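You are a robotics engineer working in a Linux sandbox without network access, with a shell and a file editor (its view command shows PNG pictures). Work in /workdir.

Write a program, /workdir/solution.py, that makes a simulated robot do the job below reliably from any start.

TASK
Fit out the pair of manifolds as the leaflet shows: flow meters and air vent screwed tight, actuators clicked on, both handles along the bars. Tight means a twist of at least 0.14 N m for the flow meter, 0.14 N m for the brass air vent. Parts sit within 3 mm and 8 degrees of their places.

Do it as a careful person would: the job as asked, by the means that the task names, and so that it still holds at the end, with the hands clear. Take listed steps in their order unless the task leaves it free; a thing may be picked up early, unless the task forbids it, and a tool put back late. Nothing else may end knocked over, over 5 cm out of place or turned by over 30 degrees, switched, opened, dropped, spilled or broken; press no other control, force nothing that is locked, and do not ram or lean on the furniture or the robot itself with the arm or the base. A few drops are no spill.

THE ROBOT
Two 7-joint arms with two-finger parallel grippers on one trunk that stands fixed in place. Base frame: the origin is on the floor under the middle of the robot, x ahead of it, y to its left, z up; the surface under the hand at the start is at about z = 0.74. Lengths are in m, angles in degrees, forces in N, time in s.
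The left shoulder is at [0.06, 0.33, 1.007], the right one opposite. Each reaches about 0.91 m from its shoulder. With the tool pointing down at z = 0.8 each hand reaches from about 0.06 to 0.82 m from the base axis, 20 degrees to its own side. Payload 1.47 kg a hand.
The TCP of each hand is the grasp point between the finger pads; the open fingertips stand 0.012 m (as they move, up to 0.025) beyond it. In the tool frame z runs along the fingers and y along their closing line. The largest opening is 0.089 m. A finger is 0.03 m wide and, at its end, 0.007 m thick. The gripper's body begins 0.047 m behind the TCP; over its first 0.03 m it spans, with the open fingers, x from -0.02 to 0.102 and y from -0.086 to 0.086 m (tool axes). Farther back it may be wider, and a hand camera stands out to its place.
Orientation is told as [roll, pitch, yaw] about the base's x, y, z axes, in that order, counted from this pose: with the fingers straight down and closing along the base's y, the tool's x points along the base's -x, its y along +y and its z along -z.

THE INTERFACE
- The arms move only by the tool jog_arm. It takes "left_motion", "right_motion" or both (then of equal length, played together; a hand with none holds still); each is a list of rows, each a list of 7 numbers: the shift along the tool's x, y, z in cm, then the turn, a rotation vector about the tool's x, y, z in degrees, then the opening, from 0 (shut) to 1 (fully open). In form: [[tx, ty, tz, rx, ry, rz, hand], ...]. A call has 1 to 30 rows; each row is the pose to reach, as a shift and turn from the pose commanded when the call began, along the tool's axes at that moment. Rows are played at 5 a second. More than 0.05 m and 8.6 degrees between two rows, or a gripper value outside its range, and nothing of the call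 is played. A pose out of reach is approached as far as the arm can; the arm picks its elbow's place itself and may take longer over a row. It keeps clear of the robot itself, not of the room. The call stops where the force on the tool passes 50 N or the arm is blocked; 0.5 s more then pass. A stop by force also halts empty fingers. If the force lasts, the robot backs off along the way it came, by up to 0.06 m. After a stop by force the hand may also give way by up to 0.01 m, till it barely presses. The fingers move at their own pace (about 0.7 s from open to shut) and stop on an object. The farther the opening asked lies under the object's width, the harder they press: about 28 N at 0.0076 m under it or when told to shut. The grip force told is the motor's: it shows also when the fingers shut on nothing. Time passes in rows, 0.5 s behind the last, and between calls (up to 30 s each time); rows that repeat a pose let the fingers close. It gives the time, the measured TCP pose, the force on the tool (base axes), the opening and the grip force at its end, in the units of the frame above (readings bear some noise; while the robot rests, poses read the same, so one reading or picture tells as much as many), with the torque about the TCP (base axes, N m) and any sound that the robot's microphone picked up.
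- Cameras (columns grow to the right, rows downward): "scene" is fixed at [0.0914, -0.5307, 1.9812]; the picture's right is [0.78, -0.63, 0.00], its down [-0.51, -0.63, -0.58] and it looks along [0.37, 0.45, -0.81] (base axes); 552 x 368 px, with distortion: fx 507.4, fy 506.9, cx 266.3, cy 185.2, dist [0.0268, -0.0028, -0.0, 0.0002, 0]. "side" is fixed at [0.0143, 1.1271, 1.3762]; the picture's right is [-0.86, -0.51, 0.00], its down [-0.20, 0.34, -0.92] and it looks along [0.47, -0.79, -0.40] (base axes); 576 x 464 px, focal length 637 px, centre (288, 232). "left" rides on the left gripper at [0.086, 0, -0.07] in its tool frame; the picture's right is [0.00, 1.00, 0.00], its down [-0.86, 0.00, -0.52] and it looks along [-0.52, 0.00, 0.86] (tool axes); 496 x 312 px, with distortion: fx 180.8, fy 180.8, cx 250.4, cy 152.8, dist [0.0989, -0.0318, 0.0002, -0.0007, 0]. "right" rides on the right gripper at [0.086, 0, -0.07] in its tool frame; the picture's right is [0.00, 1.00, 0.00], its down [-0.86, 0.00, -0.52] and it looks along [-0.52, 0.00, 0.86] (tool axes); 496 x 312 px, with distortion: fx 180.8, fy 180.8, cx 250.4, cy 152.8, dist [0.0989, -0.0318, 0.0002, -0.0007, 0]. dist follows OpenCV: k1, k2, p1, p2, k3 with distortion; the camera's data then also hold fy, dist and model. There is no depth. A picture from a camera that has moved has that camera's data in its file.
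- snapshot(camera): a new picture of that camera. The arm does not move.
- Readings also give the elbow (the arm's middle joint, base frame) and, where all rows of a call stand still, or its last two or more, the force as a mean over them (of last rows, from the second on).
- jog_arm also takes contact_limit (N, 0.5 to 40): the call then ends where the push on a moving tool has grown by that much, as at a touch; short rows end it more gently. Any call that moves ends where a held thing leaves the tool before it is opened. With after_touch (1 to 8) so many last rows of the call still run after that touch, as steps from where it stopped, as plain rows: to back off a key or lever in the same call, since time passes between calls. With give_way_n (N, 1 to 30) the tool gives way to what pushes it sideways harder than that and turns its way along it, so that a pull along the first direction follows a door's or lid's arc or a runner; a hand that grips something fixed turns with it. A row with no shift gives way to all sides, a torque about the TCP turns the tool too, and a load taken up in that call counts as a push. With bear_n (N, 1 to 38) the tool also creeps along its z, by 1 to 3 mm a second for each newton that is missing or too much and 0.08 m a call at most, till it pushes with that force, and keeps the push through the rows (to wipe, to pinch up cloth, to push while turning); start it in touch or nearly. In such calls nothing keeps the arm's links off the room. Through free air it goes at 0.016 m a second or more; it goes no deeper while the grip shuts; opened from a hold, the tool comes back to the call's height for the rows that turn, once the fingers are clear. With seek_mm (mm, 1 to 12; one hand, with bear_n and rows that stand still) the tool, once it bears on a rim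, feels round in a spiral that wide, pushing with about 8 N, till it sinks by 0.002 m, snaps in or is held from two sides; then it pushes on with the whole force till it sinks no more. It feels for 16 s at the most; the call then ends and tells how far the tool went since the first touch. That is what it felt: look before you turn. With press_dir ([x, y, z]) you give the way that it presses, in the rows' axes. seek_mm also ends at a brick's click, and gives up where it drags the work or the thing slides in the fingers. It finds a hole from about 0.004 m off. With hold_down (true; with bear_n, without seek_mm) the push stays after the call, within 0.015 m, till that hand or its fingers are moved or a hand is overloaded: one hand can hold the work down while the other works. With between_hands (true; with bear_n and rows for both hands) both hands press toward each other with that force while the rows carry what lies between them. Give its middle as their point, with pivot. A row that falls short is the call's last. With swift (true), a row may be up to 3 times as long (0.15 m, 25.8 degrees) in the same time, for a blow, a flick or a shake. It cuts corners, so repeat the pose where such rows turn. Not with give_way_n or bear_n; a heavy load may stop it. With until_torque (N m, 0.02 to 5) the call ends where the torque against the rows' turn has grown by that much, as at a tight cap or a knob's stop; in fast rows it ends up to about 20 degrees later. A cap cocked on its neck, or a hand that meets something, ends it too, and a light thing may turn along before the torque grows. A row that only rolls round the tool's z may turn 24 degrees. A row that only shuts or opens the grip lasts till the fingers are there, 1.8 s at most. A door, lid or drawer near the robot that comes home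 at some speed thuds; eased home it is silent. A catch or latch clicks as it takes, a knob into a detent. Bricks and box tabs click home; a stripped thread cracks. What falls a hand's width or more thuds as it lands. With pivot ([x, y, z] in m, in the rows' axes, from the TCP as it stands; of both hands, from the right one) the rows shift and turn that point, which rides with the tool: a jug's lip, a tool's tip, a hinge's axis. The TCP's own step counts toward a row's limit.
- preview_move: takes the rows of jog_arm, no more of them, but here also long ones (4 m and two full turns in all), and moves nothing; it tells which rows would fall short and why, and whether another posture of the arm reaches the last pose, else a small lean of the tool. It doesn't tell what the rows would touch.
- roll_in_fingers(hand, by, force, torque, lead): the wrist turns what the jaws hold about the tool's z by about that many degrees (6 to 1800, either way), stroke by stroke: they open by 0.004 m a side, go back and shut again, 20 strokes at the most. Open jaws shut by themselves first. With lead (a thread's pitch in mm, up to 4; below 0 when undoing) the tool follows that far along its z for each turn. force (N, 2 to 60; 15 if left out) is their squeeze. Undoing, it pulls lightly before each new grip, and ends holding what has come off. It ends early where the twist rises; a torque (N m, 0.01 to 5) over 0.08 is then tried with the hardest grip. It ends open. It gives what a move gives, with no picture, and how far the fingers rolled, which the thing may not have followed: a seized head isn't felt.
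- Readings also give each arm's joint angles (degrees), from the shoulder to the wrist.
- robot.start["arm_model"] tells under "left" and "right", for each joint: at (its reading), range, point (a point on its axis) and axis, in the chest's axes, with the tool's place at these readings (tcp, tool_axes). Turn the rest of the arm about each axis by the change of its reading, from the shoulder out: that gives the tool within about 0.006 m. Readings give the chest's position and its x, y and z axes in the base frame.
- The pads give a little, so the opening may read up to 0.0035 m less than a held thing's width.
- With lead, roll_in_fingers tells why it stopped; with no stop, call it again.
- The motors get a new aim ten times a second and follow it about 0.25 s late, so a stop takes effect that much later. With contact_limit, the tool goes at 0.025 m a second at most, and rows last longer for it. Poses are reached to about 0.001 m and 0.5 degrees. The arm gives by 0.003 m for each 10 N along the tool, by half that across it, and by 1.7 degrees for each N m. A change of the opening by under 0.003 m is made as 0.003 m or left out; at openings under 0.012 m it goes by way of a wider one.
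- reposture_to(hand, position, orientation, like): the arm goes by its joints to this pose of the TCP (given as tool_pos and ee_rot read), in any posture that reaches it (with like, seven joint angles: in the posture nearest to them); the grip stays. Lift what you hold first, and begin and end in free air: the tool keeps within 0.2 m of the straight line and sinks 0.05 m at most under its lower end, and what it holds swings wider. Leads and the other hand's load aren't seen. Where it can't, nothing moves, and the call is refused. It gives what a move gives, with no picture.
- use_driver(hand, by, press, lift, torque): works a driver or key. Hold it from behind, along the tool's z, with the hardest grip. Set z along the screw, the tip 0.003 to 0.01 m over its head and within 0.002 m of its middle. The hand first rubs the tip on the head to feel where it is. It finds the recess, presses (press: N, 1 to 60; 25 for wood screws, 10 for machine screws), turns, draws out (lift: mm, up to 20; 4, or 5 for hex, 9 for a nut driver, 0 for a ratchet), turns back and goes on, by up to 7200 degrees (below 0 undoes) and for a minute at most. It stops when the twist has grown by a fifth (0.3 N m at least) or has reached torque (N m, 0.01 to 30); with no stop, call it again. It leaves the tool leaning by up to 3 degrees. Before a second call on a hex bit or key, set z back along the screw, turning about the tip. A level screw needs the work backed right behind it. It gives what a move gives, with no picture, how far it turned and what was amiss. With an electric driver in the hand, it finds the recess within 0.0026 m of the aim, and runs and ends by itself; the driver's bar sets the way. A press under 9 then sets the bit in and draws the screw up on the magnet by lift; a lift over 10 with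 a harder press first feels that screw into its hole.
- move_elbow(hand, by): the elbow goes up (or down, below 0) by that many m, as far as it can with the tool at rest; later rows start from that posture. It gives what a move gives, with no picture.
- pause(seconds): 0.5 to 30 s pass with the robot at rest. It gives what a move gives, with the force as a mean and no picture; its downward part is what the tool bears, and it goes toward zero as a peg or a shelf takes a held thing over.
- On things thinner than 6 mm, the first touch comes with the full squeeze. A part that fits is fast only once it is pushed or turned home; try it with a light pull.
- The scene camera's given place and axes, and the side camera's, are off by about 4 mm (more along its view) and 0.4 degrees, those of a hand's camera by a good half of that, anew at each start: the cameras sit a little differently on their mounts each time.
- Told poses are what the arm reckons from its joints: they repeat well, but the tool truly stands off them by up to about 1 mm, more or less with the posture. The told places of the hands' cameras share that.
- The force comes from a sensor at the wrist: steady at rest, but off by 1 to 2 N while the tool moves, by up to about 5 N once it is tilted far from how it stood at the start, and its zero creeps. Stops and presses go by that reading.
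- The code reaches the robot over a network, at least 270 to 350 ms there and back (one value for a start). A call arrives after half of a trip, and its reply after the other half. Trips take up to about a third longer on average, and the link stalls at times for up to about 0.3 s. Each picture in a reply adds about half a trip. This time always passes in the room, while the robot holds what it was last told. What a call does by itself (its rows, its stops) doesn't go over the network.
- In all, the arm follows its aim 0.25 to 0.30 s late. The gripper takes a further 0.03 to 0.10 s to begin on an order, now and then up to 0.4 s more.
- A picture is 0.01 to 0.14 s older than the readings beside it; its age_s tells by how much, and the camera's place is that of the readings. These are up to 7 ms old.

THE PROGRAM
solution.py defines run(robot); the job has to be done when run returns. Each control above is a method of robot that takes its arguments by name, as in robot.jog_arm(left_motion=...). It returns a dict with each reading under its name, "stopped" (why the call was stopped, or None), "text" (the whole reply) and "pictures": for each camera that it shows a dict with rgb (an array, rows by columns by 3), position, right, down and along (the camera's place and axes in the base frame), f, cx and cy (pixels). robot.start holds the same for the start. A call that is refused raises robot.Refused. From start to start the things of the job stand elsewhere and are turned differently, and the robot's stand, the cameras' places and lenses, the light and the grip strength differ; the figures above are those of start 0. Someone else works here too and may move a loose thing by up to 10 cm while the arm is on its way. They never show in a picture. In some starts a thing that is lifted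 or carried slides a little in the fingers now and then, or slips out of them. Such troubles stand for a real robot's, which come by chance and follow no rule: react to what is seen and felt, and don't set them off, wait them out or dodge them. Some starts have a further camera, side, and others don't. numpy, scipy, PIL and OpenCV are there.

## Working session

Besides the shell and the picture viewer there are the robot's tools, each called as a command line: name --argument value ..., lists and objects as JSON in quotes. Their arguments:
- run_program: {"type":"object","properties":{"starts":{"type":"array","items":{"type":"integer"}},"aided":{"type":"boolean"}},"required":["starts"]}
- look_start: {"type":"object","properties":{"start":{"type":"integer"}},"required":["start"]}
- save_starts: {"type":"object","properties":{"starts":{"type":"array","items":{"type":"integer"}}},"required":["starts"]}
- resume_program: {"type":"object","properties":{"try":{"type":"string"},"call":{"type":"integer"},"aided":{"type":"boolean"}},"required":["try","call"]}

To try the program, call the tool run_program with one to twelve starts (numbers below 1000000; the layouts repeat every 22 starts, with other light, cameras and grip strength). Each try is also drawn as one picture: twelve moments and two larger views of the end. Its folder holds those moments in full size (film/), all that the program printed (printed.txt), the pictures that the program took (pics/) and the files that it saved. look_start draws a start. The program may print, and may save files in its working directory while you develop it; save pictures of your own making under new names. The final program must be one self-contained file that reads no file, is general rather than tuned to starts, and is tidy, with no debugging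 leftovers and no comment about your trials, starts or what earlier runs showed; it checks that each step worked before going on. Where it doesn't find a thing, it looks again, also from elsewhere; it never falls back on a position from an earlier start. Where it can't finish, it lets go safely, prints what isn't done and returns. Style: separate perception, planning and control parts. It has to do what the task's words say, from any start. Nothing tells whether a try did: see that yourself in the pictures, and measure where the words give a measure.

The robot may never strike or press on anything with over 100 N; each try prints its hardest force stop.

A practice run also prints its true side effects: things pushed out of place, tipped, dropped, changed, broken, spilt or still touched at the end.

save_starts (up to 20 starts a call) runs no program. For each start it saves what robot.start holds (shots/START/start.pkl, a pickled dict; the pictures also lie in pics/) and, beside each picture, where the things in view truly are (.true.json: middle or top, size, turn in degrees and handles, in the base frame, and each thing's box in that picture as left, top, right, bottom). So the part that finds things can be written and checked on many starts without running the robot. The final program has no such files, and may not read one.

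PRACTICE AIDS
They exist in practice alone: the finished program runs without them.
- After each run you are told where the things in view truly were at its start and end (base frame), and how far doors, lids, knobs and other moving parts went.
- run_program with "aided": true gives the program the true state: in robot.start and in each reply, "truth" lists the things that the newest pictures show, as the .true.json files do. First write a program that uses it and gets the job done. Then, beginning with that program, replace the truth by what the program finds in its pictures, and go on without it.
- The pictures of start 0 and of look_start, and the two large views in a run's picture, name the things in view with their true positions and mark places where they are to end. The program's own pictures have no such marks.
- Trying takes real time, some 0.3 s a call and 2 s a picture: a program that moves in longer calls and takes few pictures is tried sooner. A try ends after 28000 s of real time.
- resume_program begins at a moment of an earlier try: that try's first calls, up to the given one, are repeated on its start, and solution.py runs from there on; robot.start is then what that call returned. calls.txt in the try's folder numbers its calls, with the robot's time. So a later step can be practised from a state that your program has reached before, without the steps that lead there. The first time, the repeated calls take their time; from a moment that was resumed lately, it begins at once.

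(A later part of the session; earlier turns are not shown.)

run_program --starts '[100,101,80,81,82,83,84,85,86,87,88,89]' --aided false

```text
start 100: the program ran to its end; ended at 1597 s after 750 calls; force stops 0; side effects: none; picture: runs/034_start100/film.png
truly, at the start (base frame, m): red lock ring middle [0.617, 0.209, 0.747], turned -67.0 degrees; red lock ring middle [0.669, 0.308, 0.747], turned -118.0 degrees; red lock ring middle [0.706, 0.246, 0.747], turned -86.0 degrees; red lock ring middle [0.872, 0.25, 0.747], turned -52.0 degrees; red thermometer middle [0.636, -0.441, 0.764], turned -105.0 degrees; red butterfly handle middle [0.585, 0.397, 0.752], turned 23.0 degrees; blue thermometer middle [0.654, -0.373, 0.764], turned -105.0 degrees; blue butterfly handle middle [0.692, 0.417, 0.752], turned 22.0 degrees; flow meter middle [0.523, -0.339, 0.785], turned -105.0 degrees; valve actuator middle [0.5, 0.252, 0.766], turned -105.0 degrees; flow meter middle [0.586, -0.355, 0.785], turned -90.0 degrees; valve actuator middle [0.496, 0.338, 0.766], turned -100.0 degrees; flow meter middle [0.506, -0.407, 0.785], turned -75.0 degrees; valve actuator middle [0.731, 0.176, 0.766], turned -57.0 degrees; flow meter middle [0.568, -0.423, 0.785], turned -60.0 degrees; valve actuator middle [0.6, 0.299, 0.766], turned -67.0 degrees
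truly, at the end (base frame, m): red lock ring middle [0.655, 0.006, 0.863], turned 174.0 degrees; red lock ring middle [0.655, -0.115, 0.863], turned -164.0 degrees; red lock ring middle [0.655, -0.054, 0.863], turned -117.0 degrees; red lock ring middle [0.655, 0.065, 0.863], turned -81.0 degrees; red thermometer middle [0.656, -0.175, 0.848], turned -85.0 degrees; red butterfly handle middle [0.655, 0.136, 0.86], turned -90.0 degrees; blue thermometer middle [0.555, -0.175, 0.823], turned -92.0 degrees; blue butterfly handle middle [0.555, 0.136, 0.835], turned 90.0 degrees; flow meter middle [0.655, 0.065, 0.87], turned 141.0 degrees; valve actuator middle [0.555, 0.005, 0.849], turned -150.0 degrees; flow meter middle [0.655, 0.005, 0.87], turned 140.0 degrees; valve actuator middle [0.555, -0.115, 0.849], turned -145.0 degrees; flow meter middle [0.655, -0.115, 0.87], turned 171.0 degrees; valve actuator middle [0.555, 0.065, 0.849], turned -132.0 degrees; flow meter middle [0.655, -0.055, 0.87], turned -174.0 degrees; valve actuator middle [0.555, -0.055, 0.849], turned -126.0 degrees
Trouble: the blue handle slipped out of the fingers
All parts are fitted.

start 101: the program ran to its end; ended at 1570 s after 714 calls; force stops 0; side effects: none; picture: runs/034_start101/film.png
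truly, at the start (base frame, m): red lock ring middle [0.728, 0.346, 0.747], turned -99.0 degrees; red lock ring middle [0.646, 0.486, 0.747], turned -120.0 degrees; red lock ring middle [0.786, 0.445, 0.747], turned -79.0 degrees; red lock ring middle [0.721, 0.441, 0.747], turned -88.0 degrees; red thermometer middle [0.617, -0.23, 0.764], turned -89.0 degrees; red butterfly handle middle [0.599, 0.592, 0.752], turned -39.0 degrees; blue thermometer middle [0.616, -0.16, 0.764], turned -89.0 degrees; blue butterfly handle middle [0.724, 0.612, 0.752], turned 35.0 degrees; flow meter middle [0.481, -0.161, 0.785], turned -89.0 degrees; valve actuator middle [0.491, 0.379, 0.766], turned -60.0 degrees; flow meter middle [0.546, -0.161, 0.785], turned -74.0 degrees; valve actuator middle [0.539, 0.454, 0.766], turned -120.0 degrees; flow meter middle [0.482, -0.231, 0.785], turned -59.0 degrees; valve actuator middle [0.612, 0.411, 0.766], turned -75.0 degrees; flow meter middle [0.547, -0.231, 0.785], turned -44.0 degrees; valve actuator middle [0.515, 0.554, 0.766], turned -72.0 degrees
truly, at the end (base frame, m): red lock ring middle [0.655, 0.265, 0.863], turned 81.0 degrees; red lock ring middle [0.655, 0.085, 0.863], turned -165.0 degrees; red lock ring middle [0.655, 0.205, 0.863], turned -79.0 degrees; red lock ring middle [0.654, 0.145, 0.863], turned 152.0 degrees; red thermometer middle [0.655, 0.025, 0.848], turned -90.0 degrees; red butterfly handle middle [0.655, 0.335, 0.86], turned -90.0 degrees; blue thermometer middle [0.555, 0.025, 0.823], turned -90.0 degrees; blue butterfly handle middle [0.555, 0.335, 0.835], turned 90.0 degrees; flow meter middle [0.655, 0.265, 0.87], turned 153.0 degrees; valve actuator middle [0.555, 0.205, 0.849], turned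 -120.0 degrees; flow meter middle [0.655, 0.205, 0.87], turned 167.0 degrees; valve actuator middle [0.555, 0.085, 0.849], turned -165.0 degrees; flow meter middle [0.655, 0.145, 0.87], turned -177.0 degrees; valve actuator middle [0.555, 0.265, 0.849], turned 134.0 degrees; flow meter middle [0.655, 0.085, 0.87], turned -177.0 degrees; valve actuator middle [0.555, 0.145, 0.849], turned -162.0 degrees
Trouble: the lock ring 2 does not sit right
All parts are fitted.

start 80: the program ran to its end; ended at 1536 s after 717 calls; force stops 0; side effects: none; picture: runs/034_start80/film.png
truly, at the start (base frame, m): red lock ring middle [0.782, 0.33, 0.747], turned -97.0 degrees; red lock ring middle [0.742, 0.474, 0.747], turned -105.0 degrees; red lock ring middle [0.849, 0.392, 0.747], turned -119.0 degrees; red lock ring middle [0.765, 0.407, 0.747], turned -117.0 degrees; red thermometer middle [0.628, -0.27, 0.764], turned -93.0 degrees; red butterfly handle middle [0.646, 0.501, 0.752], turned -33.0 degrees; blue thermometer middle [0.632, -0.2, 0.764], turned -93.0 degrees; blue butterfly handle middle [0.74, 0.551, 0.752], turned 7.0 degrees; flow meter middle [0.497, -0.192, 0.785], turned -93.0 degrees; valve actuator middle [0.513, 0.35, 0.766], turned -60.0 degrees; flow meter middle [0.562, -0.196, 0.785], turned -78.0 degrees; valve actuator middle [0.562, 0.512, 0.766], turned -102.0 degrees; flow meter middle [0.493, -0.262, 0.785], turned -63.0 degrees; valve actuator middle [0.593, 0.407, 0.766], turned -64.0 degrees; flow meter middle [0.558, -0.266, 0.785], turned -48.0 degrees; valve actuator middle [0.667, 0.421, 0.766], turned -63.0 degrees
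truly, at the end (base frame, m): red lock ring middle [0.705, 0.215, 0.863], turned -96.0 degrees; red lock ring middle [0.704, 0.035, 0.863], turned -104.0 degrees; red lock ring middle [0.705, 0.154, 0.863], turned -104.0 degrees; red lock ring middle [0.705, 0.095, 0.863], turned -150.0 degrees; red thermometer middle [0.705, -0.025, 0.848], turned -91.0 degrees; red butterfly handle middle [0.705, 0.285, 0.86], turned -90.0 degrees; blue thermometer middle [0.605, -0.025, 0.823], turned -90.0 degrees; blue butterfly handle middle [0.605, 0.285, 0.835], turned -90.0 degrees; flow meter middle [0.705, 0.215, 0.87], turned 154.0 degrees; valve actuator middle [0.605, 0.035, 0.849], turned -92.0 degrees; flow meter middle [0.705, 0.155, 0.87], turned 151.0 degrees; valve actuator middle [0.605, 0.095, 0.849], turned -176.0 degrees; flow meter middle [0.705, 0.095, 0.87], turned 166.0 degrees; valve actuator middle [0.605, 0.215, 0.849], turned -139.0 degrees; flow meter middle [0.705, 0.035, 0.87], turned 165.0 degrees; valve actuator middle [0.605, 0.155, 0.849], turned -137.0 degrees
Trouble: the lock ring is not between the fingers
All parts are fitted.

start 81: the program ran to its end; ended at 1844 s after 852 calls; force stops 0; side effects: none; picture: runs/034_start81/film.png
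truly, at the start (base frame, m): red lock ring middle [0.778, 0.23, 0.747], turned -81.0 degrees; red lock ring middle [0.857, 0.296, 0.747], turned -125.0 degrees; red lock ring middle [0.734, 0.363, 0.747], turned -73.0 degrees; red lock ring middle [0.851, 0.373, 0.747], turned -96.0 degrees; red thermometer middle [0.659, -0.389, 0.764], turned -106.0 degrees; red butterfly handle middle [0.509, 0.428, 0.752], turned -15.0 degrees; blue thermometer middle [0.678, -0.322, 0.764], turned -106.0 degrees; blue butterfly handle middle [0.706, 0.45, 0.752], turned -26.0 degrees; flow meter middle [0.549, -0.285, 0.785], turned -106.0 degrees; valve actuator middle [0.473, 0.185, 0.766], turned -101.0 degrees; flow meter middle [0.611, -0.303, 0.785], turned -91.0 degrees; valve actuator middle [0.52, 0.255, 0.766], turned -69.0 degrees; flow meter middle [0.529, -0.352, 0.785], turned -76.0 degrees; valve actuator middle [0.671, 0.296, 0.766], turned -92.0 degrees; flow meter middle [0.592, -0.37, 0.785], turned -61.0 degrees; valve actuator middle [0.581, 0.379, 0.766], turned -92.0 degrees
truly, at the end (base frame, m): red lock ring middle [0.705, 0.115, 0.863], turned -114.0 degrees; red lock ring middle [0.705, 0.056, 0.863], turned -155.0 degrees; red lock ring middle [0.705, -0.064, 0.863], turned -113.0 degrees; red lock ring middle [0.705, -0.005, 0.863], turned -165.0 degrees; red thermometer middle [0.705, -0.124, 0.848], turned -89.0 degrees; red butterfly handle middle [0.705, 0.185, 0.86], turned -90.0 degrees; blue thermometer middle [0.605, -0.124, 0.823], turned -91.0 degrees; blue butterfly handle middle [0.605, 0.185, 0.835], turned -90.0 degrees; flow meter middle [0.705, -0.065, 0.87], turned 120.0 degrees; valve actuator middle [0.605, -0.065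, 0.849], turned -116.0 degrees; flow meter middle [0.705, 0.115, 0.87], turned -161.0 degrees; valve actuator middle [0.605, 0.055, 0.849], turned -114.0 degrees; flow meter middle [0.705, 0.055, 0.87], turned 165.0 degrees; valve actuator middle [0.605, 0.115, 0.849], turned 70.0 degrees; flow meter middle [0.705, -0.005, 0.87], turned 168.0 degrees; valve actuator middle [0.605, -0.005, 0.849], turned -152.0 degrees
Trouble: the flow meter slipped out of the fingers
Trouble: the lock ring 3 does not sit right
Trouble: the lock ring 3 does not go in
Trouble: the lock ring is not between the fingers
Trouble: the actuator slipped out of the fingers
All parts are fitted.

start 82: the program ran to its end; ended at 1528 s after 722 calls; force stops 0; side effects: none; picture: runs/034_start82/film.png
truly, at the start (base frame, m): red lock ring middle [0.69, 0.285, 0.747], turned -83.0 degrees; red lock ring middle [0.705, 0.339, 0.747], turned -100.0 degrees; red lock ring middle [0.77, 0.273, 0.747], turned -88.0 degrees; red lock ring middle [0.764, 0.404, 0.747], turned -72.0 degrees; red thermometer middle [0.836, -0.368, 0.764], turned -89.0 degrees; red butterfly handle middle [0.623, 0.457, 0.752], turned 7.0 degrees; blue thermometer middle [0.835, -0.298, 0.764], turned -89.0 degrees; blue butterfly handle middle [0.721, 0.463, 0.752], turned -19.0 degrees; flow meter middle [0.7, -0.301, 0.785], turned -89.0 degrees; valve actuator middle [0.449, 0.281, 0.766], turned -52.0 degrees; flow meter middle [0.765, -0.3, 0.785], turned -74.0 degrees; valve actuator middle [0.504, 0.398, 0.766], turned -51.0 degrees; flow meter middle [0.701, -0.371, 0.785], turned -59.0 degrees; valve actuator middle [0.775, 0.204, 0.766], turned -127.0 degrees; flow meter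 middle [0.766, -0.37, 0.785], turned -44.0 degrees; valve actuator middle [0.621, 0.286, 0.766], turned -126.0 degrees
truly, at the end (base frame, m): red lock ring middle [0.705, 0.056, 0.863], turned -97.0 degrees; red lock ring middle [0.705, -0.004, 0.863], turned -146.0 degrees; red lock ring middle [0.705, 0.116, 0.863], turned -103.0 degrees; red lock ring middle [0.705, -0.064, 0.863], turned -102.0 degrees; red thermometer middle [0.705, -0.124, 0.848], turned -90.0 degrees; red butterfly handle middle [0.705, 0.186, 0.86], turned -89.0 degrees; blue thermometer middle [0.605, -0.124, 0.823], turned -89.0 degrees; blue butterfly handle middle [0.605, 0.186, 0.835], turned -89.0 degrees; flow meter middle [0.705, 0.115, 0.87], turned 153.0 degrees; valve actuator middle [0.605, 0.055, 0.849], turned -112.0 degrees; flow meter middle [0.705, 0.055, 0.87], turned 166.0 degrees; valve actuator middle [0.605, -0.005, 0.849], turned -128.0 degrees; flow meter middle [0.705, -0.065, 0.87], turned 165.0 degrees; valve actuator middle [0.605, 0.115, 0.849], turned -7.0 degrees; flow meter middle [0.705, -0.005, 0.87], turned 180.0 degrees; valve actuator middle [0.605, -0.065, 0.849], turned -156.0 degrees
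Trouble: the red thermometer does not sit right
All parts are fitted.

start 83: the program ran to its end; ended at 1659 s after 780 calls; force stops 0; side effects: none; picture: runs/034_start83/film.png
truly, at the start (base frame, m): red lock ring middle [0.662, 0.296, 0.747], turned -78.0 degrees; red lock ring middle [0.744, 0.383, 0.747], turned -87.0 degrees; red lock ring middle [0.781, 0.305, 0.747], turned -87.0 degrees; red lock ring middle [0.823, 0.362, 0.747], turned -103.0 degrees; red thermometer middle [0.703, -0.373, 0.764], turned -78.0 degrees; red butterfly handle middle [0.541, 0.428, 0.752], turned 10.0 degrees; blue thermometer middle [0.688, -0.305, 0.764], turned -78.0 degrees; blue butterfly handle middle [0.681, 0.418, 0.752], turned -7.0 degrees; flow meter middle [0.556, -0.332, 0.785], turned -78.0 degrees; valve actuator middle [0.522, 0.25, 0.766], turned -121.0 degrees; flow meter middle [0.62, -0.319, 0.785], turned -63.0 degrees; valve actuator middle [0.504, 0.326, 0.766], turned -124.0 degrees; flow meter middle [0.57, -0.401, 0.785], turned -48.0 degrees; valve actuator middle [0.772, 0.2, 0.766], turned -86.0 degrees; flow meter middle [0.634, -0.387, 0.785], turned -33.0 degrees; valve actuator middle [0.601, 0.299, 0.766], turned -88.0 degrees
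truly, at the end (base frame, m): red lock ring middle [0.705, -0.004, 0.863], turned -123.0 degrees; red lock ring middle [0.704, 0.056, 0.863], turned -117.0 degrees; red lock ring middle [0.705, -0.064, 0.863], turned -120.0 degrees; red lock ring middle [0.705, 0.116, 0.863], turned -164.0 degrees; red thermometer middle [0.705, -0.125, 0.848], turned -90.0 degrees; red butterfly handle middle [0.705, 0.186, 0.86], turned -90.0 degrees; blue thermometer middle [0.605, -0.124, 0.823], turned -88.0 degrees; blue butterfly handle middle [0.605, 0.185, 0.835], turned -90.0 degrees; flow meter middle [0.705, 0.055, 0.87], turned 165.0 degrees; valve actuator middle [0.605, 0.055, 0.849], turned -166.0 degrees; flow meter middle [0.705, -0.005, 0.87], turned 165.0 degrees; valve actuator middle [0.605, -0.065, 0.849], turned -153.0 degrees; flow meter middle [0.705, -0.065, 0.87], turned 180.0 degrees; valve actuator middle [0.605, 0.115, 0.849], turned 34.0 degrees; flow meter middle [0.705, 0.115, 0.87], turned 168.0 degrees; valve actuator middle [0.605, -0.005, 0.849], turned -148.0 degrees
Trouble: the red thermometer does not sit right
Trouble: the blue handle slipped out of the fingers
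All parts are fitted.

start 84: the program ran to its end; ended at 1542 s after 746 calls; force stops 0; side effects: none; picture: runs/034_start84/film.png
truly, at the start (base frame, m): red lock ring middle [0.731, 0.154, 0.747], turned -84.0 degrees; red lock ring middle [0.686, 0.352, 0.747], turned -70.0 degrees; red lock ring middle [0.794, 0.223, 0.747], turned -98.0 degrees; red lock ring middle [0.823, 0.284, 0.747], turned -59.0 degrees; red thermometer middle [0.584, -0.442, 0.764], turned -107.0 degrees; red butterfly handle middle [0.552, 0.38, 0.752], turned -8.0 degrees; blue thermometer middle [0.605, -0.376, 0.764], turned -107.0 degrees; blue butterfly handle middle [0.647, 0.419, 0.752], turned 3.0 degrees; flow meter middle [0.476, -0.335, 0.785], turned -107.0 degrees; valve actuator middle [0.473, 0.145, 0.766], turned -75.0 degrees; flow meter middle [0.538, -0.355, 0.785], turned -92.0 degrees; valve actuator middle [0.533, 0.237, 0.766], turned -78.0 degrees; flow meter middle [0.455, -0.402, 0.785], turned -77.0 degrees; valve actuator middle [0.605, 0.243, 0.766], turned -81.0 degrees; flow meter middle [0.517, -0.421, 0.785], turned -62.0 degrees; valve actuator middle [0.614, 0.31, 0.766], turned -96.0 degrees
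truly, at the end (base frame, m): red lock ring middle [0.655, 0.065, 0.863], turned -25.0 degrees; red lock ring middle [0.655, -0.115, 0.863], turned -116.0 degrees; red lock ring middle [0.655, 0.005, 0.863], turned -38.0 degrees; red lock ring middle [0.655, -0.054, 0.863], turned -119.0 degrees; red thermometer middle [0.655, -0.174, 0.848], turned -90.0 degrees; red butterfly handle middle [0.655, 0.136, 0.86], turned -90.0 degrees; blue thermometer middle [0.555, -0.174, 0.823], turned -90.0 degrees; blue butterfly handle middle [0.555, 0.136, 0.835], turned -90.0 degrees; flow meter middle [0.655, 0.005, 0.87], turned 126.0 degrees; valve actuator middle [0.555, -0.055, 0.849], turned -105.0 degrees; flow meter middle [0.655, 0.065, 0.87], turned 155.0 degrees; valve actuator middle [0.555, -0.115, 0.849], turned -108.0 degrees; flow meter middle [0.655, -0.115, 0.87], turned 177.0 degrees; valve actuator middle [0.555, 0.065, 0.849], turned -127.0 degrees; flow meter middle [0.655, -0.055, 0.87], turned -180.0 degrees; valve actuator middle [0.555, 0.005, 0.849], turned -174.0 degrees
Trouble: the flow meter has shifted in the fingers
All parts are fitted.

start 85: the program ran to its end; ended at 1624 s after 818 calls; force stops 0; side effects: none; picture: runs/034_start85/film.png
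truly, at the start (base frame, m): red lock ring middle [0.726, 0.296, 0.747], turned -88.0 degrees; red lock ring middle [0.738, 0.367, 0.747], turned -93.0 degrees; red lock ring middle [0.681, 0.363, 0.747], turned -99.0 degrees; red lock ring middle [0.88, 0.296, 0.747], turned -115.0 degrees; red thermometer middle [0.596, -0.329, 0.764], turned -104.0 degrees; red butterfly handle middle [0.543, 0.459, 0.752], turned -32.0 degrees; blue thermometer middle [0.613, -0.261, 0.764], turned -104.0 degrees; blue butterfly handle middle [0.863, 0.43, 0.752], turned -6.0 degrees; flow meter middle [0.482, -0.228, 0.785], turned -104.0 degrees; valve actuator middle [0.58, 0.255, 0.766], turned -84.0 degrees; flow meter middle [0.545, -0.244, 0.785], turned -89.0 degrees; valve actuator middle [0.475, 0.343, 0.766], turned -125.0 degrees; flow meter middle [0.465, -0.296, 0.785], turned -74.0 degrees; valve actuator middle [0.659, 0.282, 0.766], turned -60.0 degrees; flow meter middle [0.528, -0.312, 0.785], turned -59.0 degrees; valve actuator middle [0.597, 0.375, 0.766], turned -109.0 degrees
truly, at the end (base frame, m): red lock ring middle [0.705, 0.055, 0.863], turned -89.0 degrees; red lock ring middle [0.706, -0.005, 0.863], turned -122.0 degrees; red lock ring middle [0.705, -0.065, 0.863], turned -129.0 degrees; red lock ring middle [0.705, 0.115, 0.863], turned -100.0 degrees; red thermometer middle [0.705, -0.125, 0.848], turned -90.0 degrees; red butterfly handle middle [0.705, 0.185, 0.86], turned -90.0 degrees; blue thermometer middle [0.606, -0.125, 0.823], turned -92.0 degrees; blue butterfly handle middle [0.605, 0.185, 0.835], turned -90.0 degrees; flow meter middle [0.705, 0.115, 0.87], turned 140.0 degrees; valve actuator middle [0.605, 0.055, 0.849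], turned -85.0 degrees; flow meter middle [0.705, -0.005, 0.87], turned 129.0 degrees; valve actuator middle [0.605, -0.065, 0.849], turned -155.0 degrees; flow meter middle [0.705, -0.065, 0.87], turned 150.0 degrees; valve actuator middle [0.605, -0.005, 0.849], turned -120.0 degrees; flow meter middle [0.705, 0.055, 0.87], turned -180.0 degrees; valve actuator middle [0.605, 0.115, 0.849], turned -162.0 degrees
Trouble: the lock ring 1 does not sit right
Trouble: the fingers have no proper hold of the lock ring
All parts are fitted.

start 86: the program ran to its end; ended at 1560 s after 711 calls; force stops 0; side effects: none; picture: runs/034_start86/film.png
truly, at the start (base frame, m): red lock ring middle [0.728, 0.265, 0.747], turned -80.0 degrees; red lock ring middle [0.705, 0.366, 0.747], turned -112.0 degrees; red lock ring middle [0.877, 0.266, 0.747], turned -116.0 degrees; red lock ring middle [0.9, 0.322, 0.747], turned -91.0 degrees; red thermometer middle [0.595, -0.342, 0.764], turned -104.0 degrees; red butterfly handle middle [0.564, 0.421, 0.752], turned 10.0 degrees; blue thermometer middle [0.612, -0.274, 0.764], turned -104.0 degrees; blue butterfly handle middle [0.629, 0.478, 0.752], turned 1.0 degrees; flow meter middle [0.48, -0.243, 0.785], turned -104.0 degrees; valve actuator middle [0.518, 0.238, 0.766], turned -71.0 degrees; flow meter middle [0.544, -0.258, 0.785], turned -89.0 degrees; valve actuator middle [0.49, 0.349, 0.766], turned -120.0 degrees; flow meter middle [0.464, -0.311, 0.785], turned -74.0 degrees; valve actuator middle [0.665, 0.29, 0.766], turned -68.0 degrees; flow meter middle [0.527, -0.326, 0.785], turned -59.0 degrees; valve actuator middle [0.593, 0.361, 0.766], turned -81.0 degrees
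truly, at the end (base frame, m): red lock ring middle [0.705, -0.005, 0.863], turned -35.0 degrees; red lock ring middle [0.705, -0.064, 0.863], turned -157.0 degrees; red lock ring middle [0.705, 0.116, 0.863], turned -131.0 degrees; red lock ring middle [0.705, 0.055, 0.863], turned -61.0 degrees; red thermometer middle [0.705, -0.125, 0.848], turned -89.0 degrees; red butterfly handle middle [0.705, 0.185, 0.86], turned -90.0 degrees; blue thermometer middle [0.605, -0.125, 0.823], turned -91.0 degrees; blue butterfly handle middle [0.605, 0.185, 0.835], turned -90.0 degrees; flow meter middle [0.705, 0.115, 0.87], turned 138.0 degrees; valve actuator middle [0.605, 0.055, 0.849], turned -116.0 degrees; flow meter middle [0.705, -0.005, 0.87], turned 136.0 degrees; valve actuator middle [0.605, -0.065, 0.849], turned -150.0 degrees; flow meter middle [0.705, -0.065, 0.87], turned 150.0 degrees; valve actuator middle [0.605, 0.115, 0.849], turned -129.0 degrees; flow meter middle [0.705, 0.055, 0.87], turned -179.0 degrees; valve actuator middle [0.605, -0.005, 0.849], turned -141.0 degrees
Trouble: the actuator is not between the fingers
All parts are fitted.

start 87: the program ran to its end; ended at 1703 s after 796 calls; force stops 0; side effects: none; picture: runs/034_start87/film.png
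truly, at the start (base frame, m): red lock ring middle [0.776, 0.241, 0.747], turned -87.0 degrees; red lock ring middle [0.744, 0.351, 0.747], turned -80.0 degrees; red lock ring middle [0.885, 0.284, 0.747], turned -83.0 degrees; red lock ring middle [0.898, 0.34, 0.747], turned -88.0 degrees; red thermometer middle [0.64, -0.396, 0.764], turned -106.0 degrees; red butterfly handle middle [0.563, 0.436, 0.752], turned -20.0 degrees; blue thermometer middle [0.659, -0.329, 0.764], turned -106.0 degrees; blue butterfly handle middle [0.791, 0.409, 0.752], turned 9.0 degrees; flow meter middle [0.529, -0.292, 0.785], turned -106.0 degrees; valve actuator middle [0.514, 0.31, 0.766], turned -68.0 degrees; flow meter middle [0.592, -0.31, 0.785], turned -91.0 degrees; valve actuator middle [0.592, 0.298, 0.766], turned -60.0 degrees; flow meter middle [0.51, -0.359, 0.785], turned -76.0 degrees; valve actuator middle [0.665, 0.295, 0.766], turned -90.0 degrees; flow meter middle [0.572, -0.377, 0.785], turned -61.0 degrees; valve actuator middle [0.617, 0.37, 0.766], turned -82.0 degrees
truly, at the end (base frame, m): red lock ring middle [0.705, -0.005, 0.863], turned -117.0 degrees; red lock ring middle [0.705, -0.064, 0.863], turned -130.0 degrees; red lock ring middle [0.705, 0.116, 0.863], turned -98.0 degrees; red lock ring middle [0.705, 0.055, 0.863], turned -73.0 degrees; red thermometer middle [0.705, -0.125, 0.848], turned -90.0 degrees; red butterfly handle middle [0.705, 0.186, 0.86], turned -90.0 degrees; blue thermometer middle [0.605, -0.125, 0.823], turned -90.0 degrees; blue butterfly handle middle [0.605, 0.186, 0.835], turned -90.0 degrees; flow meter middle [0.705, -0.065, 0.87], turned 120.0 degrees; valve actuator middle [0.605, -0.065, 0.849],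 turned -98.0 degrees; flow meter middle [0.705, 0.115, 0.87], turned -27.0 degrees; valve actuator middle [0.605, 0.055, 0.849], turned -120.0 degrees; flow meter middle [0.705, 0.055, 0.87], turned 166.0 degrees; valve actuator middle [0.605, -0.005, 0.849], turned -148.0 degrees; flow meter middle [0.705, -0.005, 0.87], turned 165.0 degrees; valve actuator middle [0.605, 0.115, 0.849], turned -142.0 degrees
Trouble: the flow meter has shifted in the fingers
Trouble: the fingers have missed the flow meter
All parts are fitted.

start 88: the program ran to its end; ended at 1484 s after 695 calls; force stops 0; side effects: none; picture: runs/034_start88/film.png
truly, at the start (base frame, m): red lock ring middle [0.703, 0.276, 0.747], turned -96.0 degrees; red lock ring middle [0.731, 0.348, 0.747], turned -91.0 degrees; red lock ring middle [0.781, 0.209, 0.747], turned -95.0 degrees; red lock ring middle [0.906, 0.318, 0.747], turned -67.0 degrees; red thermometer middle [0.667, -0.339, 0.764], turned -96.0 degrees; red butterfly handle middle [0.542, 0.448, 0.752], turned -39.0 degrees; blue thermometer middle [0.674, -0.269, 0.764], turned -96.0 degrees; blue butterfly handle middle [0.724, 0.44, 0.752], turned 9.0 degrees; flow meter middle [0.54, -0.254, 0.785], turned -96.0 degrees; valve actuator middle [0.471, 0.195, 0.766], turned -103.0 degrees; flow meter middle [0.605, -0.261, 0.785], turned -81.0 degrees; valve actuator middle [0.561, 0.33, 0.766], turned -62.0 degrees; flow meter middle [0.532, -0.324, 0.785], turned -66.0 degrees; valve actuator middle [0.633, 0.261, 0.766], turned -73.0 degrees; flow meter middle [0.597, -0.331, 0.785], turned -51.0 degrees; valve actuator middle [0.668, 0.368, 0.766], turned -113.0 degrees
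truly, at the end (base frame, m): red lock ring middle [0.705, -0.005, 0.863], turned -96.0 degrees; red lock ring middle [0.704, -0.065, 0.863], turned -121.0 degrees; red lock ring middle [0.705, 0.115, 0.863], turned -143.0 degrees; red lock ring middle [0.705, 0.055, 0.863], turned -128.0 degrees; red thermometer middle [0.705, -0.124, 0.848], turned -89.0 degrees; red butterfly handle middle [0.705, 0.185, 0.86], turned -90.0 degrees; blue thermometer middle [0.605, -0.125, 0.823], turned -90.0 degrees; blue butterfly handle middle [0.605, 0.186, 0.835], turned -90.0 degrees; flow meter middle [0.705, 0.115, 0.87], turned 138.0 degrees; valve actuator middle [0.605, -0.005, 0.849], turned -149.0 degrees; flow meter middle [0.705, 0.055, 0.87], turned 151.0 degrees; valve actuator middle [0.605, -0.065, 0.849], turned -92.0 degrees; flow meter middle [0.705, -0.065, 0.87], turned 165.0 degrees; valve actuator middle [0.605, 0.115, 0.849], turned -160.0 degrees; flow meter middle [0.705, -0.005, 0.87], turned 180.0 degrees; valve actuator middle [0.605, 0.055, 0.849], turned -173.0 degrees
All parts are fitted.

start 89: the program ran to its end; ended at 1536 s after 715 calls; force stops 0; side effects: none; picture: runs/034_start89/film.png
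truly, at the start (base frame, m): red lock ring middle [0.691, 0.261, 0.747], turned -93.0 degrees; red lock ring middle [0.697, 0.408, 0.747], turned -92.0 degrees; red lock ring middle [0.892, 0.277, 0.747], turned -121.0 degrees; red lock ring middle [0.834, 0.285, 0.747], turned -112.0 degrees; red thermometer middle [0.754, -0.351, 0.764], turned -67.0 degrees; red butterfly handle middle [0.584, 0.405, 0.752], turned -13.0 degrees; blue thermometer middle [0.726, -0.287, 0.764], turned -67.0 degrees; blue butterfly handle middle [0.66, 0.342, 0.752], turned -4.0 degrees; flow meter middle [0.602, -0.341, 0.785], turned -67.0 degrees; valve actuator middle [0.453, 0.168, 0.766], turned -90.0 degrees; flow meter middle [0.662, -0.315, 0.785], turned -52.0 degrees; valve actuator middle [0.517, 0.335, 0.766], turned -75.0 degrees; flow meter middle [0.63, -0.405, 0.785], turned -37.0 degrees; valve actuator middle [0.775, 0.203, 0.766], turned -115.0 degrees; flow meter middle [0.689, -0.379, 0.785], turned -22.0 degrees; valve actuator middle [0.585, 0.316, 0.766], turned -104.0 degrees
truly, at the end (base frame, m): red lock ring middle [0.705, -0.005, 0.863], turned -33.0 degrees; red lock ring middle [0.705, -0.065, 0.863], turned -122.0 degrees; red lock ring middle [0.705, 0.115, 0.863], turned -140.0 degrees; red lock ring middle [0.705, 0.056, 0.863], turned -141.0 degrees; red thermometer middle [0.705, -0.125, 0.848], turned -89.0 degrees; red butterfly handle middle [0.705, 0.185, 0.86], turned -90.0 degrees; blue thermometer middle [0.605, -0.125, 0.823], turned -88.0 degrees; blue butterfly handle middle [0.605, 0.185, 0.835], turned -90.0 degrees; flow meter middle [0.705, -0.005, 0.87], turned 165.0 degrees; valve actuator middle [0.605, 0.055, 0.849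], turned -136.0 degrees; flow meter middle [0.705, -0.065, 0.87], turned 165.0 degrees; valve actuator middle [0.605, -0.065, 0.849], turned -105.0 degrees; flow meter middle [0.705, 0.055, 0.87], turned -150.0 degrees; valve actuator middle [0.605, 0.115, 0.849], turned 5.0 degrees; flow meter middle [0.705, 0.115, 0.87], turned -130.0 degrees; valve actuator middle [0.605, -0.005, 0.849], turned -159.0 degrees
All parts are fitted.
```

View /workdir/runs/034_start81/film.png

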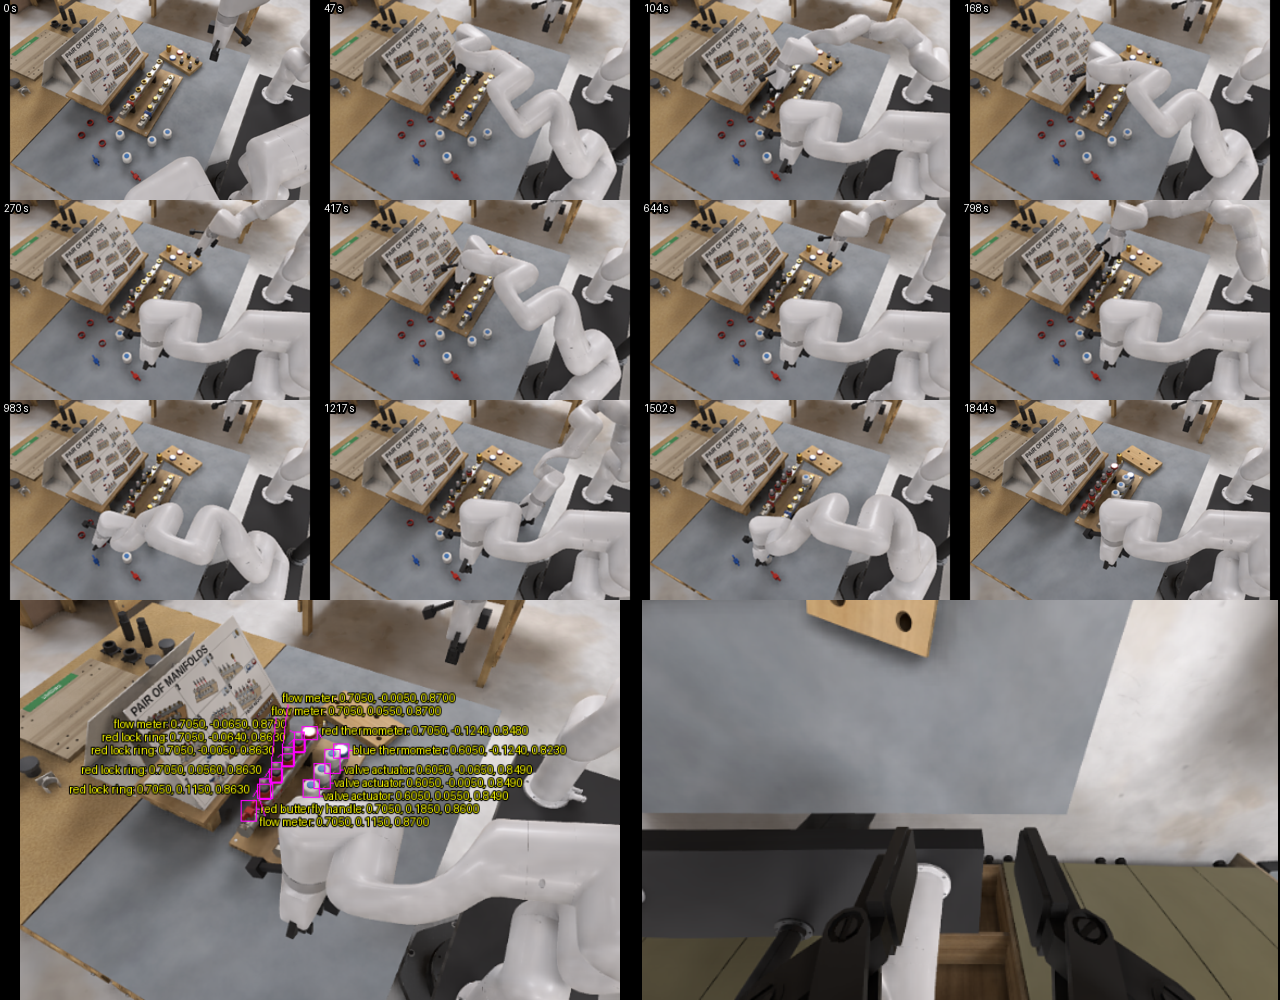

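```bash
cd /workdir && ls runs/034_start81 runs/034_start81/film && cat runs/034_start81/printed.txt && head -30 runs/034_start81/calls.txt
```

```text
runs/034_start81:
calls.txt
film
film.png
pics
printed.txt
solution.py

runs/034_start81/film:
00_0s.png
01_47s.png
02_104s.png
03_168s.png
04_270s.png
05_417s.png
06_644s.png
07_798s.png
08_983s.png
09_1217s.png
10_1502s.png
11_1844s.png
Trouble: the flow meter slipped out of the fingers
Trouble: the lock ring 3 does not sit right
Trouble: the lock ring 3 does not go in
Trouble: the lock ring is not between the fingers
Trouble: the actuator slipped out of the fingers
All parts are fitted.
1 3.5 s reposture_to
2 7.3 s reposture_to
3 10.8 s jog_arm
4 12.7 s jog_arm
5 13.7 s jog_arm
6 14.0 s snapshot
7 18.0 s jog_arm
8 18.3 s snapshot
9 21.5 s jog_arm
10 21.8 s snapshot
11 25.5 s jog_arm
12 25.8 s snapshot
13 30.7 s jog_arm
14 31.0 s snapshot
15 33.5 s jog_arm
16 33.8 s snapshot
17 36.4 s jog_arm
18 38.2 s reposture_to
19 41.4 s jog_arm
20 42.4 s jog_arm
21 42.7 s snapshot
22 46.2 s jog_arm
23 46.5 s snapshot
24 49.8 s jog_arm
25 50.1 s snapshot
26 53.8 s jog_arm
27 54.0 s snapshot
28 58.7 s jog_arm
29 59.0 s snapshot
30 62.3 s jog_arm
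```

```bash
cd /workdir && sed -n 1,420p solution.py
```

```text
"""Fit out a pair of heating manifolds as their leaflet shows.

The file has five parts: shapes (what the things look like), perception,
planning, control and the job itself. Lengths are in metres and angles in
degrees unless a name says otherwise.
"""
from dataclasses import dataclass, field, replace
from functools import cached_property, lru_cache, partial
from itertools import combinations, product

import cv2
import numpy as np
from scipy.ndimage import map_coordinates
from scipy.optimize import least_squares
from scipy.spatial.transform import Rotation

MM = 0.001
TABLE_Z, TABLE_WIDTH = 0.74, 1.2
UP = np.array([0.0, 0.0, 1.0])
TOOL_DOWN = np.diag([-1.0, 1.0, -1.0])


def turn_about(vector):
    """Rotation matrix of a rotation vector."""
    return cv2.Rodrigues(np.radians(np.asarray(vector, float)))[0]


def turn(axis, degrees):
    """Rotation matrix about the coordinate axis x, y or z."""
    return turn_about([degrees * (axis == name) for name in "xyz"])


def turn_vector(matrix):
    return Rotation.from_matrix(matrix).as_rotvec(degrees=True)


def squared(columns):
    """The rotation matrix nearest to three roughly perpendicular unit vectors."""
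    u, _, vt = np.linalg.svd(np.array(columns, float).T)
    return u @ vt


def wrap(degrees, period=360.0):
    """The equivalent angle that lies nearest to zero."""
    return (degrees + period / 2) % period - period / 2


def bearing(vector):
    """Direction of a vector seen from above."""
    return float(np.degrees(np.arctan2(vector[1], vector[0])))


@dataclass(frozen=True)
class Pose:
    """A rigid placement: an origin and a matrix whose columns are the axes."""
    at: np.ndarray
    axes: np.ndarray = field(default_factory=lambda: np.eye(3))

    @staticmethod
    def upright(x, y, z, yaw=0.0):
        return Pose(np.array([x, y, z], float), turn("z", yaw))

    def apply(self, points):
        return np.asarray(points) @ self.axes.T + self.at

    def local(self, points):
        return (np.asarray(points) - self.at) @ self.axes

    def __matmul__(self, other):
        return Pose(self.apply(other.at), self.axes @ other.axes)

    def inverse(self):
        return Pose(-self.at @ self.axes, self.axes.T)

    def moved(self, shift):
        return Pose(self.at + np.asarray(shift), self.axes)

    def spun(self, rotation, about):
        """This pose after a rotation about a point, both in the outer frame."""
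        return Pose(about + rotation @ (self.at - about), rotation @ self.axes)

    def raised(self, height):
        return self.moved(UP * height)

    def near(self, other, distance, degrees):
        change = self.inverse() @ other
        return np.linalg.norm(change.at) < distance and np.linalg.norm(turn_vector(change.axes)) < degrees

    @property
    def yaw(self):
        return bearing(self.axes[:, 0])

    @property
    def tilt(self):
        return float(np.degrees(np.arccos(np.clip(self.axes[2, 2], -1, 1))))


ORIGIN = Pose(np.zeros(3))


# ======================================================================
# Shapes
# ======================================================================

CORNERS = np.array(list(product((-1.0, 1.0), repeat=3)))


def slab_span(origin, direction, half):
    """Ray parameters between which a coordinate lies within half of zero."""
    direction = np.where(np.abs(direction) < 1e-12, 1e-12, direction)
    a, b = (-half - origin) / direction, (half - origin) / direction
    return np.minimum(a, b), np.maximum(a, b)


def circle_span(origin, directions, radius):
    """Ray parameters between which rays are within radius of the z axis."""
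    a = (directions[:, :2] ** 2).sum(1) + 1e-18
    b = directions[:, :2] @ origin[:2]
    disc = b * b - a * (origin[:2] @ origin[:2] - radius ** 2)
    root = np.sqrt(np.maximum(disc, 0))
    return (np.where(disc > 0, (-b - root) / a, np.inf),
            np.where(disc > 0, (-b + root) / a, -np.inf))


def circle(radius, z, step):
    angle = np.linspace(0, 2 * np.pi, max(8, int(2 * np.pi * radius / step)), endpoint=False)
    return np.c_[radius * np.cos(angle), radius * np.sin(angle), np.full_like(angle, z)]


class Tube:
    """A cylinder along z, possibly bored. Sizes are given in millimetres.

    edges names the outlines that are crisp enough to measure by: t for the
    top rim, b for the bottom rim, s for the sides and i for the bore's rim.
    """

    def __init__(self, radius, z0, z1, colour, edges="", bore=0.0, at=(0, 0)):
        self.half = np.array([radius, radius, (z1 - z0) / 2]) * MM
        self.pose = Pose(np.array([at[0], at[1], (z0 + z1) / 2]) * MM)
        self.bore, self.colour, self.edges = bore * MM, colour, edges

    def first_hit(self, origin, directions, grow=0.0):
        origin = origin - self.pose.at
        near, far = slab_span(origin[2], directions[:, 2], self.half[2] + grow)
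        enter, leave = circle_span(origin, directions, self.half[0] + grow)
        near, far = np.maximum(near, enter), np.minimum(far, leave)
        if self.bore:
            enter, leave = circle_span(origin, directions, self.bore - grow)
            near = np.where((enter <= near) & (near < leave), leave, near)
        return np.where((near < far) & (far > 0), near, np.inf)

    def distance(self, points):
        points = points - self.pose.at
        out = np.hypot(points[..., 0], points[..., 1]) - self.half[0]
        up = np.abs(points[..., 2]) - self.half[2]
        return np.hypot(np.maximum(out, 0), np.maximum(up, 0)) + np.minimum(np.maximum(out, up), 0)

    def outline(self, eye, step):
        """Points on the measurable outlines and the outlines' directions there."""
        radius, _, top = self.half
        points, tangents = [np.zeros((0, 3))], [np.zeros((0, 3))]
        for key, size, z in (("t", radius, top), ("b", radius, -top), ("i", self.bore, top)):
            if key in self.edges:
                points.append(circle(size, z, step))
                tangents.append(np.cross(UP, points[-1]) / size)
        eye = eye - self.pose.at
        away = np.hypot(eye[0], eye[1])
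        if "s" in self.edges and away > radius * 1.2:
            z = np.arange(step / 2 - top, top, step)
            for side in (-1, 1):
                angle = np.arctan2(eye[1], eye[0]) + side * np.arccos(radius / away)
                points.append(np.c_[np.tile(radius * np.array([np.cos(angle), np.sin(angle)]), (len(z), 1)), z])
                tangents.append(np.tile(UP, (len(z), 1)))
        return np.vstack(points) + self.pose.at, np.vstack(tangents)

    def surface(self, step):
        """Points that cover the wall."""
        radius, _, top = self.half
        levels = np.linspace(-top, top, int(np.ceil(2 * top / step)) + 1)
        return np.vstack([circle(radius, z, step) for z in levels]) + self.pose.at


class Box:
    """A box between limits given in millimetres, pitched or rolled about its middle.

    edges is t to measure by the top face's outline and a for all edges.
    """

    def __init__(self, xs, ys, zs, colour, edges="", pitch=0.0, roll=0.0):
        limits = np.sort(np.array([xs, ys, zs], float), axis=1) * MM
        self.half = (limits[:, 1] - limits[:, 0]) / 2
        self.pose = Pose(limits.mean(1), turn_about([roll, pitch, 0]))
        self.colour, self.edges = colour, edges

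    def first_hit(self, origin, directions, grow=0.0):
        near, far = slab_span(self.pose.local(origin), directions @ self.pose.axes, self.half + grow)
        near, far = near.max(1), far.min(1)
        return np.where((near < far) & (far > 0), near, np.inf)

    def distance(self, points):
        out = np.abs(self.pose.local(points)) - self.half
        return np.linalg.norm(np.maximum(out, 0), axis=-1) + np.minimum(out.max(-1), 0)

    def lines(self):
        """The ends of the measurable edges."""
        corners = CORNERS if self.edges == "a" else CORNERS[CORNERS[:, 2] > 0]
        ends = [(a, b) for a, b in combinations(corners, 2) if (a != b).sum() == 1]
        return self.pose.apply(np.array(ends) * self.half)

    def outline(self, eye, step):
        """Points on the measurable edges and the edges' directions there."""
        points, tangents = [], []
        for start, end in self.lines():
            length = np.linalg.norm(end - start)
            count = max(1, int(length / step))
            points.append(start + np.outer((np.arange(count) + 0.5) / count, end - start))
            tangents.append(np.tile((end - start) / length, (count, 1)))
        return np.vstack(points), np.vstack(tangents)

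    def surface(self, step):
        """Points that cover the faces."""
        runs = [np.linspace(-h, h, int(np.ceil(2 * h / step)) + 1) for h in self.half]
        grid = np.stack(np.meshgrid(*runs, indexing="ij"), -1).reshape(-1, 3)
        return self.pose.apply(grid[(np.abs(grid) >= self.half - 1e-9).any(1)])


class Plate(Box):
    """A flat piece across y with a convex outline, whose corners are given as x and z in millimetres."""

    def __init__(self, corners, thickness, colour):
        corners = np.insert(np.array(corners, float), 1, 0, axis=1)
        xs, _, zs = zip(corners.min(0), corners.max(0))
        super().__init__(xs, (-thickness / 2, thickness / 2), zs, colour, "a")
        self.corners = corners * MM
        normals = np.cross(np.roll(self.corners, -1, axis=0) - self.corners, [0, 1, 0])
        outward = np.sign(((self.corners - self.corners.mean(0)) * normals).sum(1))
        self.normals = normals * (outward / np.linalg.norm(normals, axis=1))[:, None]

    def first_hit(self, origin, directions, grow=0.0):
        near, far = slab_span(origin[1], directions[:, 1], self.half[1] + grow)
        rates = directions @ self.normals.T + 1e-12
        meets = (((self.corners - origin) * self.normals).sum(1) + grow) / rates
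        near = np.maximum(near, np.where(rates < 0, meets, -np.inf).max(1))
        far = np.minimum(far, np.where(rates > 0, meets, np.inf).min(1))
        return np.where((near < far) & (far > 0), near, np.inf)

    def lines(self):
        faces = [self.corners + [0, side * self.half[1], 0] for side in (-1, 1)]
        return [*zip(*faces), *(line for face in faces for line in zip(face, np.roll(face, -1, axis=0)))]


@dataclass(frozen=True)
class Body:
    """Solids at a pose."""
    solids: list
    pose: Pose

    def hits(self, eye, directions, grow=0.0):
        """For each solid and ray, the ray parameter of the first hit."""
        eye, directions = self.pose.local(eye), directions @ self.pose.axes
        return np.array([solid.first_hit(eye, directions, grow) for solid in self.solids])

    def hides(self, eye, points, grow):
        return (self.hits(eye, points - eye, grow) < 1).any(0)

    def distance(self, points):
        points = self.pose.local(points)
        return np.min([solid.distance(points) for solid in self.solids], axis=0)

    def outline(self, eye, step):
        """Unhidden outline points and their directions, in the body's frame."""
        parts = [solid.outline(self.pose.local(eye), step) for solid in self.solids if solid.edges]
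        points, tangents = (np.vstack(column) for column in zip(*parts))
        seen = ~self.hides(eye, self.pose.apply(points), -0.3 * MM)
        return points[seen], tangents[seen]

    def corners(self):
        """The corners of boxes round the solids."""
        return self.pose.apply(np.vstack([solid.pose.apply(CORNERS * solid.half) for solid in self.solids]))

    def surface(self, step):
        return self.pose.apply(np.vstack([solid.surface(step) for solid in self.solids]))

    def pieces(self):
        return [Body([solid], self.pose) for solid in self.solids]



OPEN = 0.0887


def tip_reach(opening):
    """How far the fingertips stand beyond the TCP; they swing on a parallel linkage."""
    return float(np.sqrt(0.055 ** 2 - (opening / 2 - 0.0089) ** 2)) - 0.03004


def finger_solids(opening):
    """The fingers and their links in the tool frame."""
    gap, tip, solids = opening / 2 / MM, tip_reach(opening) / MM, []
    knuckle = np.array([gap + 12, tip - 47])
    elbow = np.array([np.interp(gap, (0, 24, 44), (45, 66, 79)), np.interp(gap, (0, 24, 44), (-43, -52, -66))])
    (y, z), length = (knuckle + elbow) / 2, np.linalg.norm(elbow - knuckle) / 2
    for side in (-1, 1):
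        solids += [Box((-15.5, 15.5), (side * gap, side * (gap + 7)), (tip - 40, tip), "dark"),
                   Box((-7.5, 7.5), (side * gap, side * (gap + 13.5)), (tip - 40, tip - 8), "dark"),
                   Box((-13, 13), (side * (gap + 3), side * (gap + 18)), (tip - 54, tip - 39), "dark"),
                   Box((-13, 13), (side * (gap / 2 + 6), side * (22 + 0.8 * gap)), (-50, tip - 54), "dark"),
                   Box((-6.5, 6.5), (side * (y - length), side * (y + length + 4)), (z - 7, z + 7), "dark",
                       roll=side * bearing(elbow - knuckle)),
                   Box((-6.5, 6.5), (side * 45, side * (elbow[0] + 6)), (elbow[1] - 22, elbow[1] + 2), "dark")]
    return solids


CAMERA = Pose(np.array([85.5, 0.0, -70.4]) * MM, turn("y", -31.13) @ turn("z", 90))
PALM = Box((-22, 28), (-50, 50), (-60, -47), "pale")
WRIST = [*(Box((-13.5 + 0.16 * z, 24 - 0.1 * z), (-50.5, 50.5), (z, z + 18), "pale") for z in range(-150, -77, 18)),
         Tube(38, -180, -150, "pale"),
         Tube(50, -300, -180, "pale"),
         Box((-56, -25), (-16, 16), (-118, -82), "dark"),
         Box((30, 90), (-6, 6), (-111, -99), "dark", pitch=-30),
         Box((79.5, 103.5), (-12, 12), (-92.5, -68.5), "dark", pitch=-31)]
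FOREARM = [Tube(38, -40, 86, "pale"), Box((0, 150), (-36, 36), (-36, 62), "pale")]

FLOW_X, RETURN_X = 50, -50
CIRCUIT_YS = (90, 30, -30, -90)
POCKET_Y, VENT_Y, STEM_Y = -150, -210, 160
BAR_TOPS = {FLOW_X: 92.5, RETURN_X: 67.5}
PORT_TOP, SEAT_TOP, POCKET_HEIGHT, STEM_HEIGHT, BOARD_TOP = 107.0, 90.3, 14.0, 25.3, 12.5


def manifold_solids():
    """The two bars on their board. The origin lies on the table amid the circuits; y runs along the bars."""
    solids = [Box((-94, 94), (-237, 207), (0, BOARD_TOP), "wood")]
    solids += [Tube(4, BOARD_TOP, 14.8, "pale", "t", at=(x, y)) for x in (-82.2, 82.2) for y in (195.5, -225)]
    for y in (*CIRCUIT_YS, VENT_Y):
        solids += [Tube(13.8, BAR_TOPS[FLOW_X], PORT_TOP, "brass", "tsb", 9.5, (FLOW_X, y)),
                   Tube(9.6, BAR_TOPS[FLOW_X], PORT_TOP - 1.4, None, "i", 8.67, (FLOW_X, y))]
    for y in CIRCUIT_YS:
        solids += [Tube(11.9, 80, SEAT_TOP, "brass", "ts", at=(RETURN_X, y)),
                   Tube(1.86, SEAT_TOP, 95.4, "pale", "t", at=(RETURN_X, y)),
                   Tube(15.8, 74, 78.2, "pale", "t", at=(RETURN_X, y)),
                   Tube(17, 67, 74, "brass", at=(RETURN_X, y))]
    for x, end, colour in ((FLOW_X, -228, "red"), (RETURN_X, -168, "blue")):
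        top = BAR_TOPS[x]
        solids += [Box((x - 16, x + 16), (end, 188), (top - 33, top - 0.5), "pale"),
                   Box((x - 13, x + 13), (end - 8, end), (top - 30, top - 3), "brass"),
                   Box((x - 19, x + 19), (104, 117), (top - 36, top + 3), colour),
                   Box((x - 20, x + 20), (178, 194), (top - 35, top + 2), "pale"),
                   *(Box((x - 20, x + 20), (y - 8, y + 8), (BOARD_TOP, top - 33), None) for y in (125, -120)),
                   Tube(11, top - 2, top + 15, "pale", at=(x, STEM_Y)),
                   Box((x - 4.5, x + 4.5), (STEM_Y - 4.5, STEM_Y + 4.5), (top + 15.3, top + STEM_HEIGHT), "brass", "a"),
                   Tube(9.92, top, top + POCKET_HEIGHT, "brass", "tsib", 4.5, (x, POCKET_Y))]
    return solids


MANIFOLD = manifold_solids()
LEAFLET_STAND = [Box((146, 390), (-254, 223), (72, 90), "wood", "t"),
                 Box((156, 380), (-224, -186), (0, 72), "wood"),
                 Box((156, 380), (155, 193), (0, 72), "wood"),
                 Box((235.7, 241.7), (-226, 196), (73, 379), None, pitch=28)]
RACK_TOP, RACK_HOLE = 22.0, 11.5
NEEDLE, DIAL_HEIGHT = 66.5, 27.6 * MM
RACK = [Box((-125, 125), (-65, 65), (0, RACK_TOP), "wood", "t")]


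@dataclass(frozen=True, eq=False)
class Kind:
    """A sort of part. Its frame has the origin at its foot and z along its axis.

    colour is the colour that it is found by, unless it has fallen and has a
    flank of another one. While it stands, the jaws take it between the heights
    of band and read width. tilts are the angles at which its axis comes to
    rest, and from a tilt up to steady it rights itself. Once it has fallen,
    the jaws take it at the height hold, and across its wings if it has a span.
    It looks the same again after a turn by period about its axis; 0 stands for
    a round part. holes are its places in the rack, in millimetres.
    """
    name: str
    count: int
    solids: list
    colour: str
    width: float
    band: tuple
    tilts: tuple
    steady: float
    hold: float
    span: float = 0.0
    period: float = 0.0
    flank: str = None
    holes: tuple = ()

    @cached_property
    def points(self):
        return Body(self.solids, ORIGIN).surface(6 * MM)

    @cached_property
    def centre(self):
        return UP * self.points[:, 2].max() / 2

    @property
    def dial(self):
        return self.period == 360

    @cached_property
    def rests(self):
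        return [Rest(self, tilt) for tilt in self.tilts]

    def settles(self, tilt):
        """The tilt at which the part comes to rest when it is let go at a tilt; in doubt, the greater one."""
        fallen = (rest for rest in self.tilts[1:] if rest >= tilt - max(8, self.steady))
        return 0 if tilt <= self.steady else next(fallen, self.tilts[-1])


@dataclass(frozen=True, eq=False)
class Rest:
    """One way in which a part rests on a level top.

    Its ground frame is upright, on that top, right under where the jaws take the part.
    """
    kind: Kind
```

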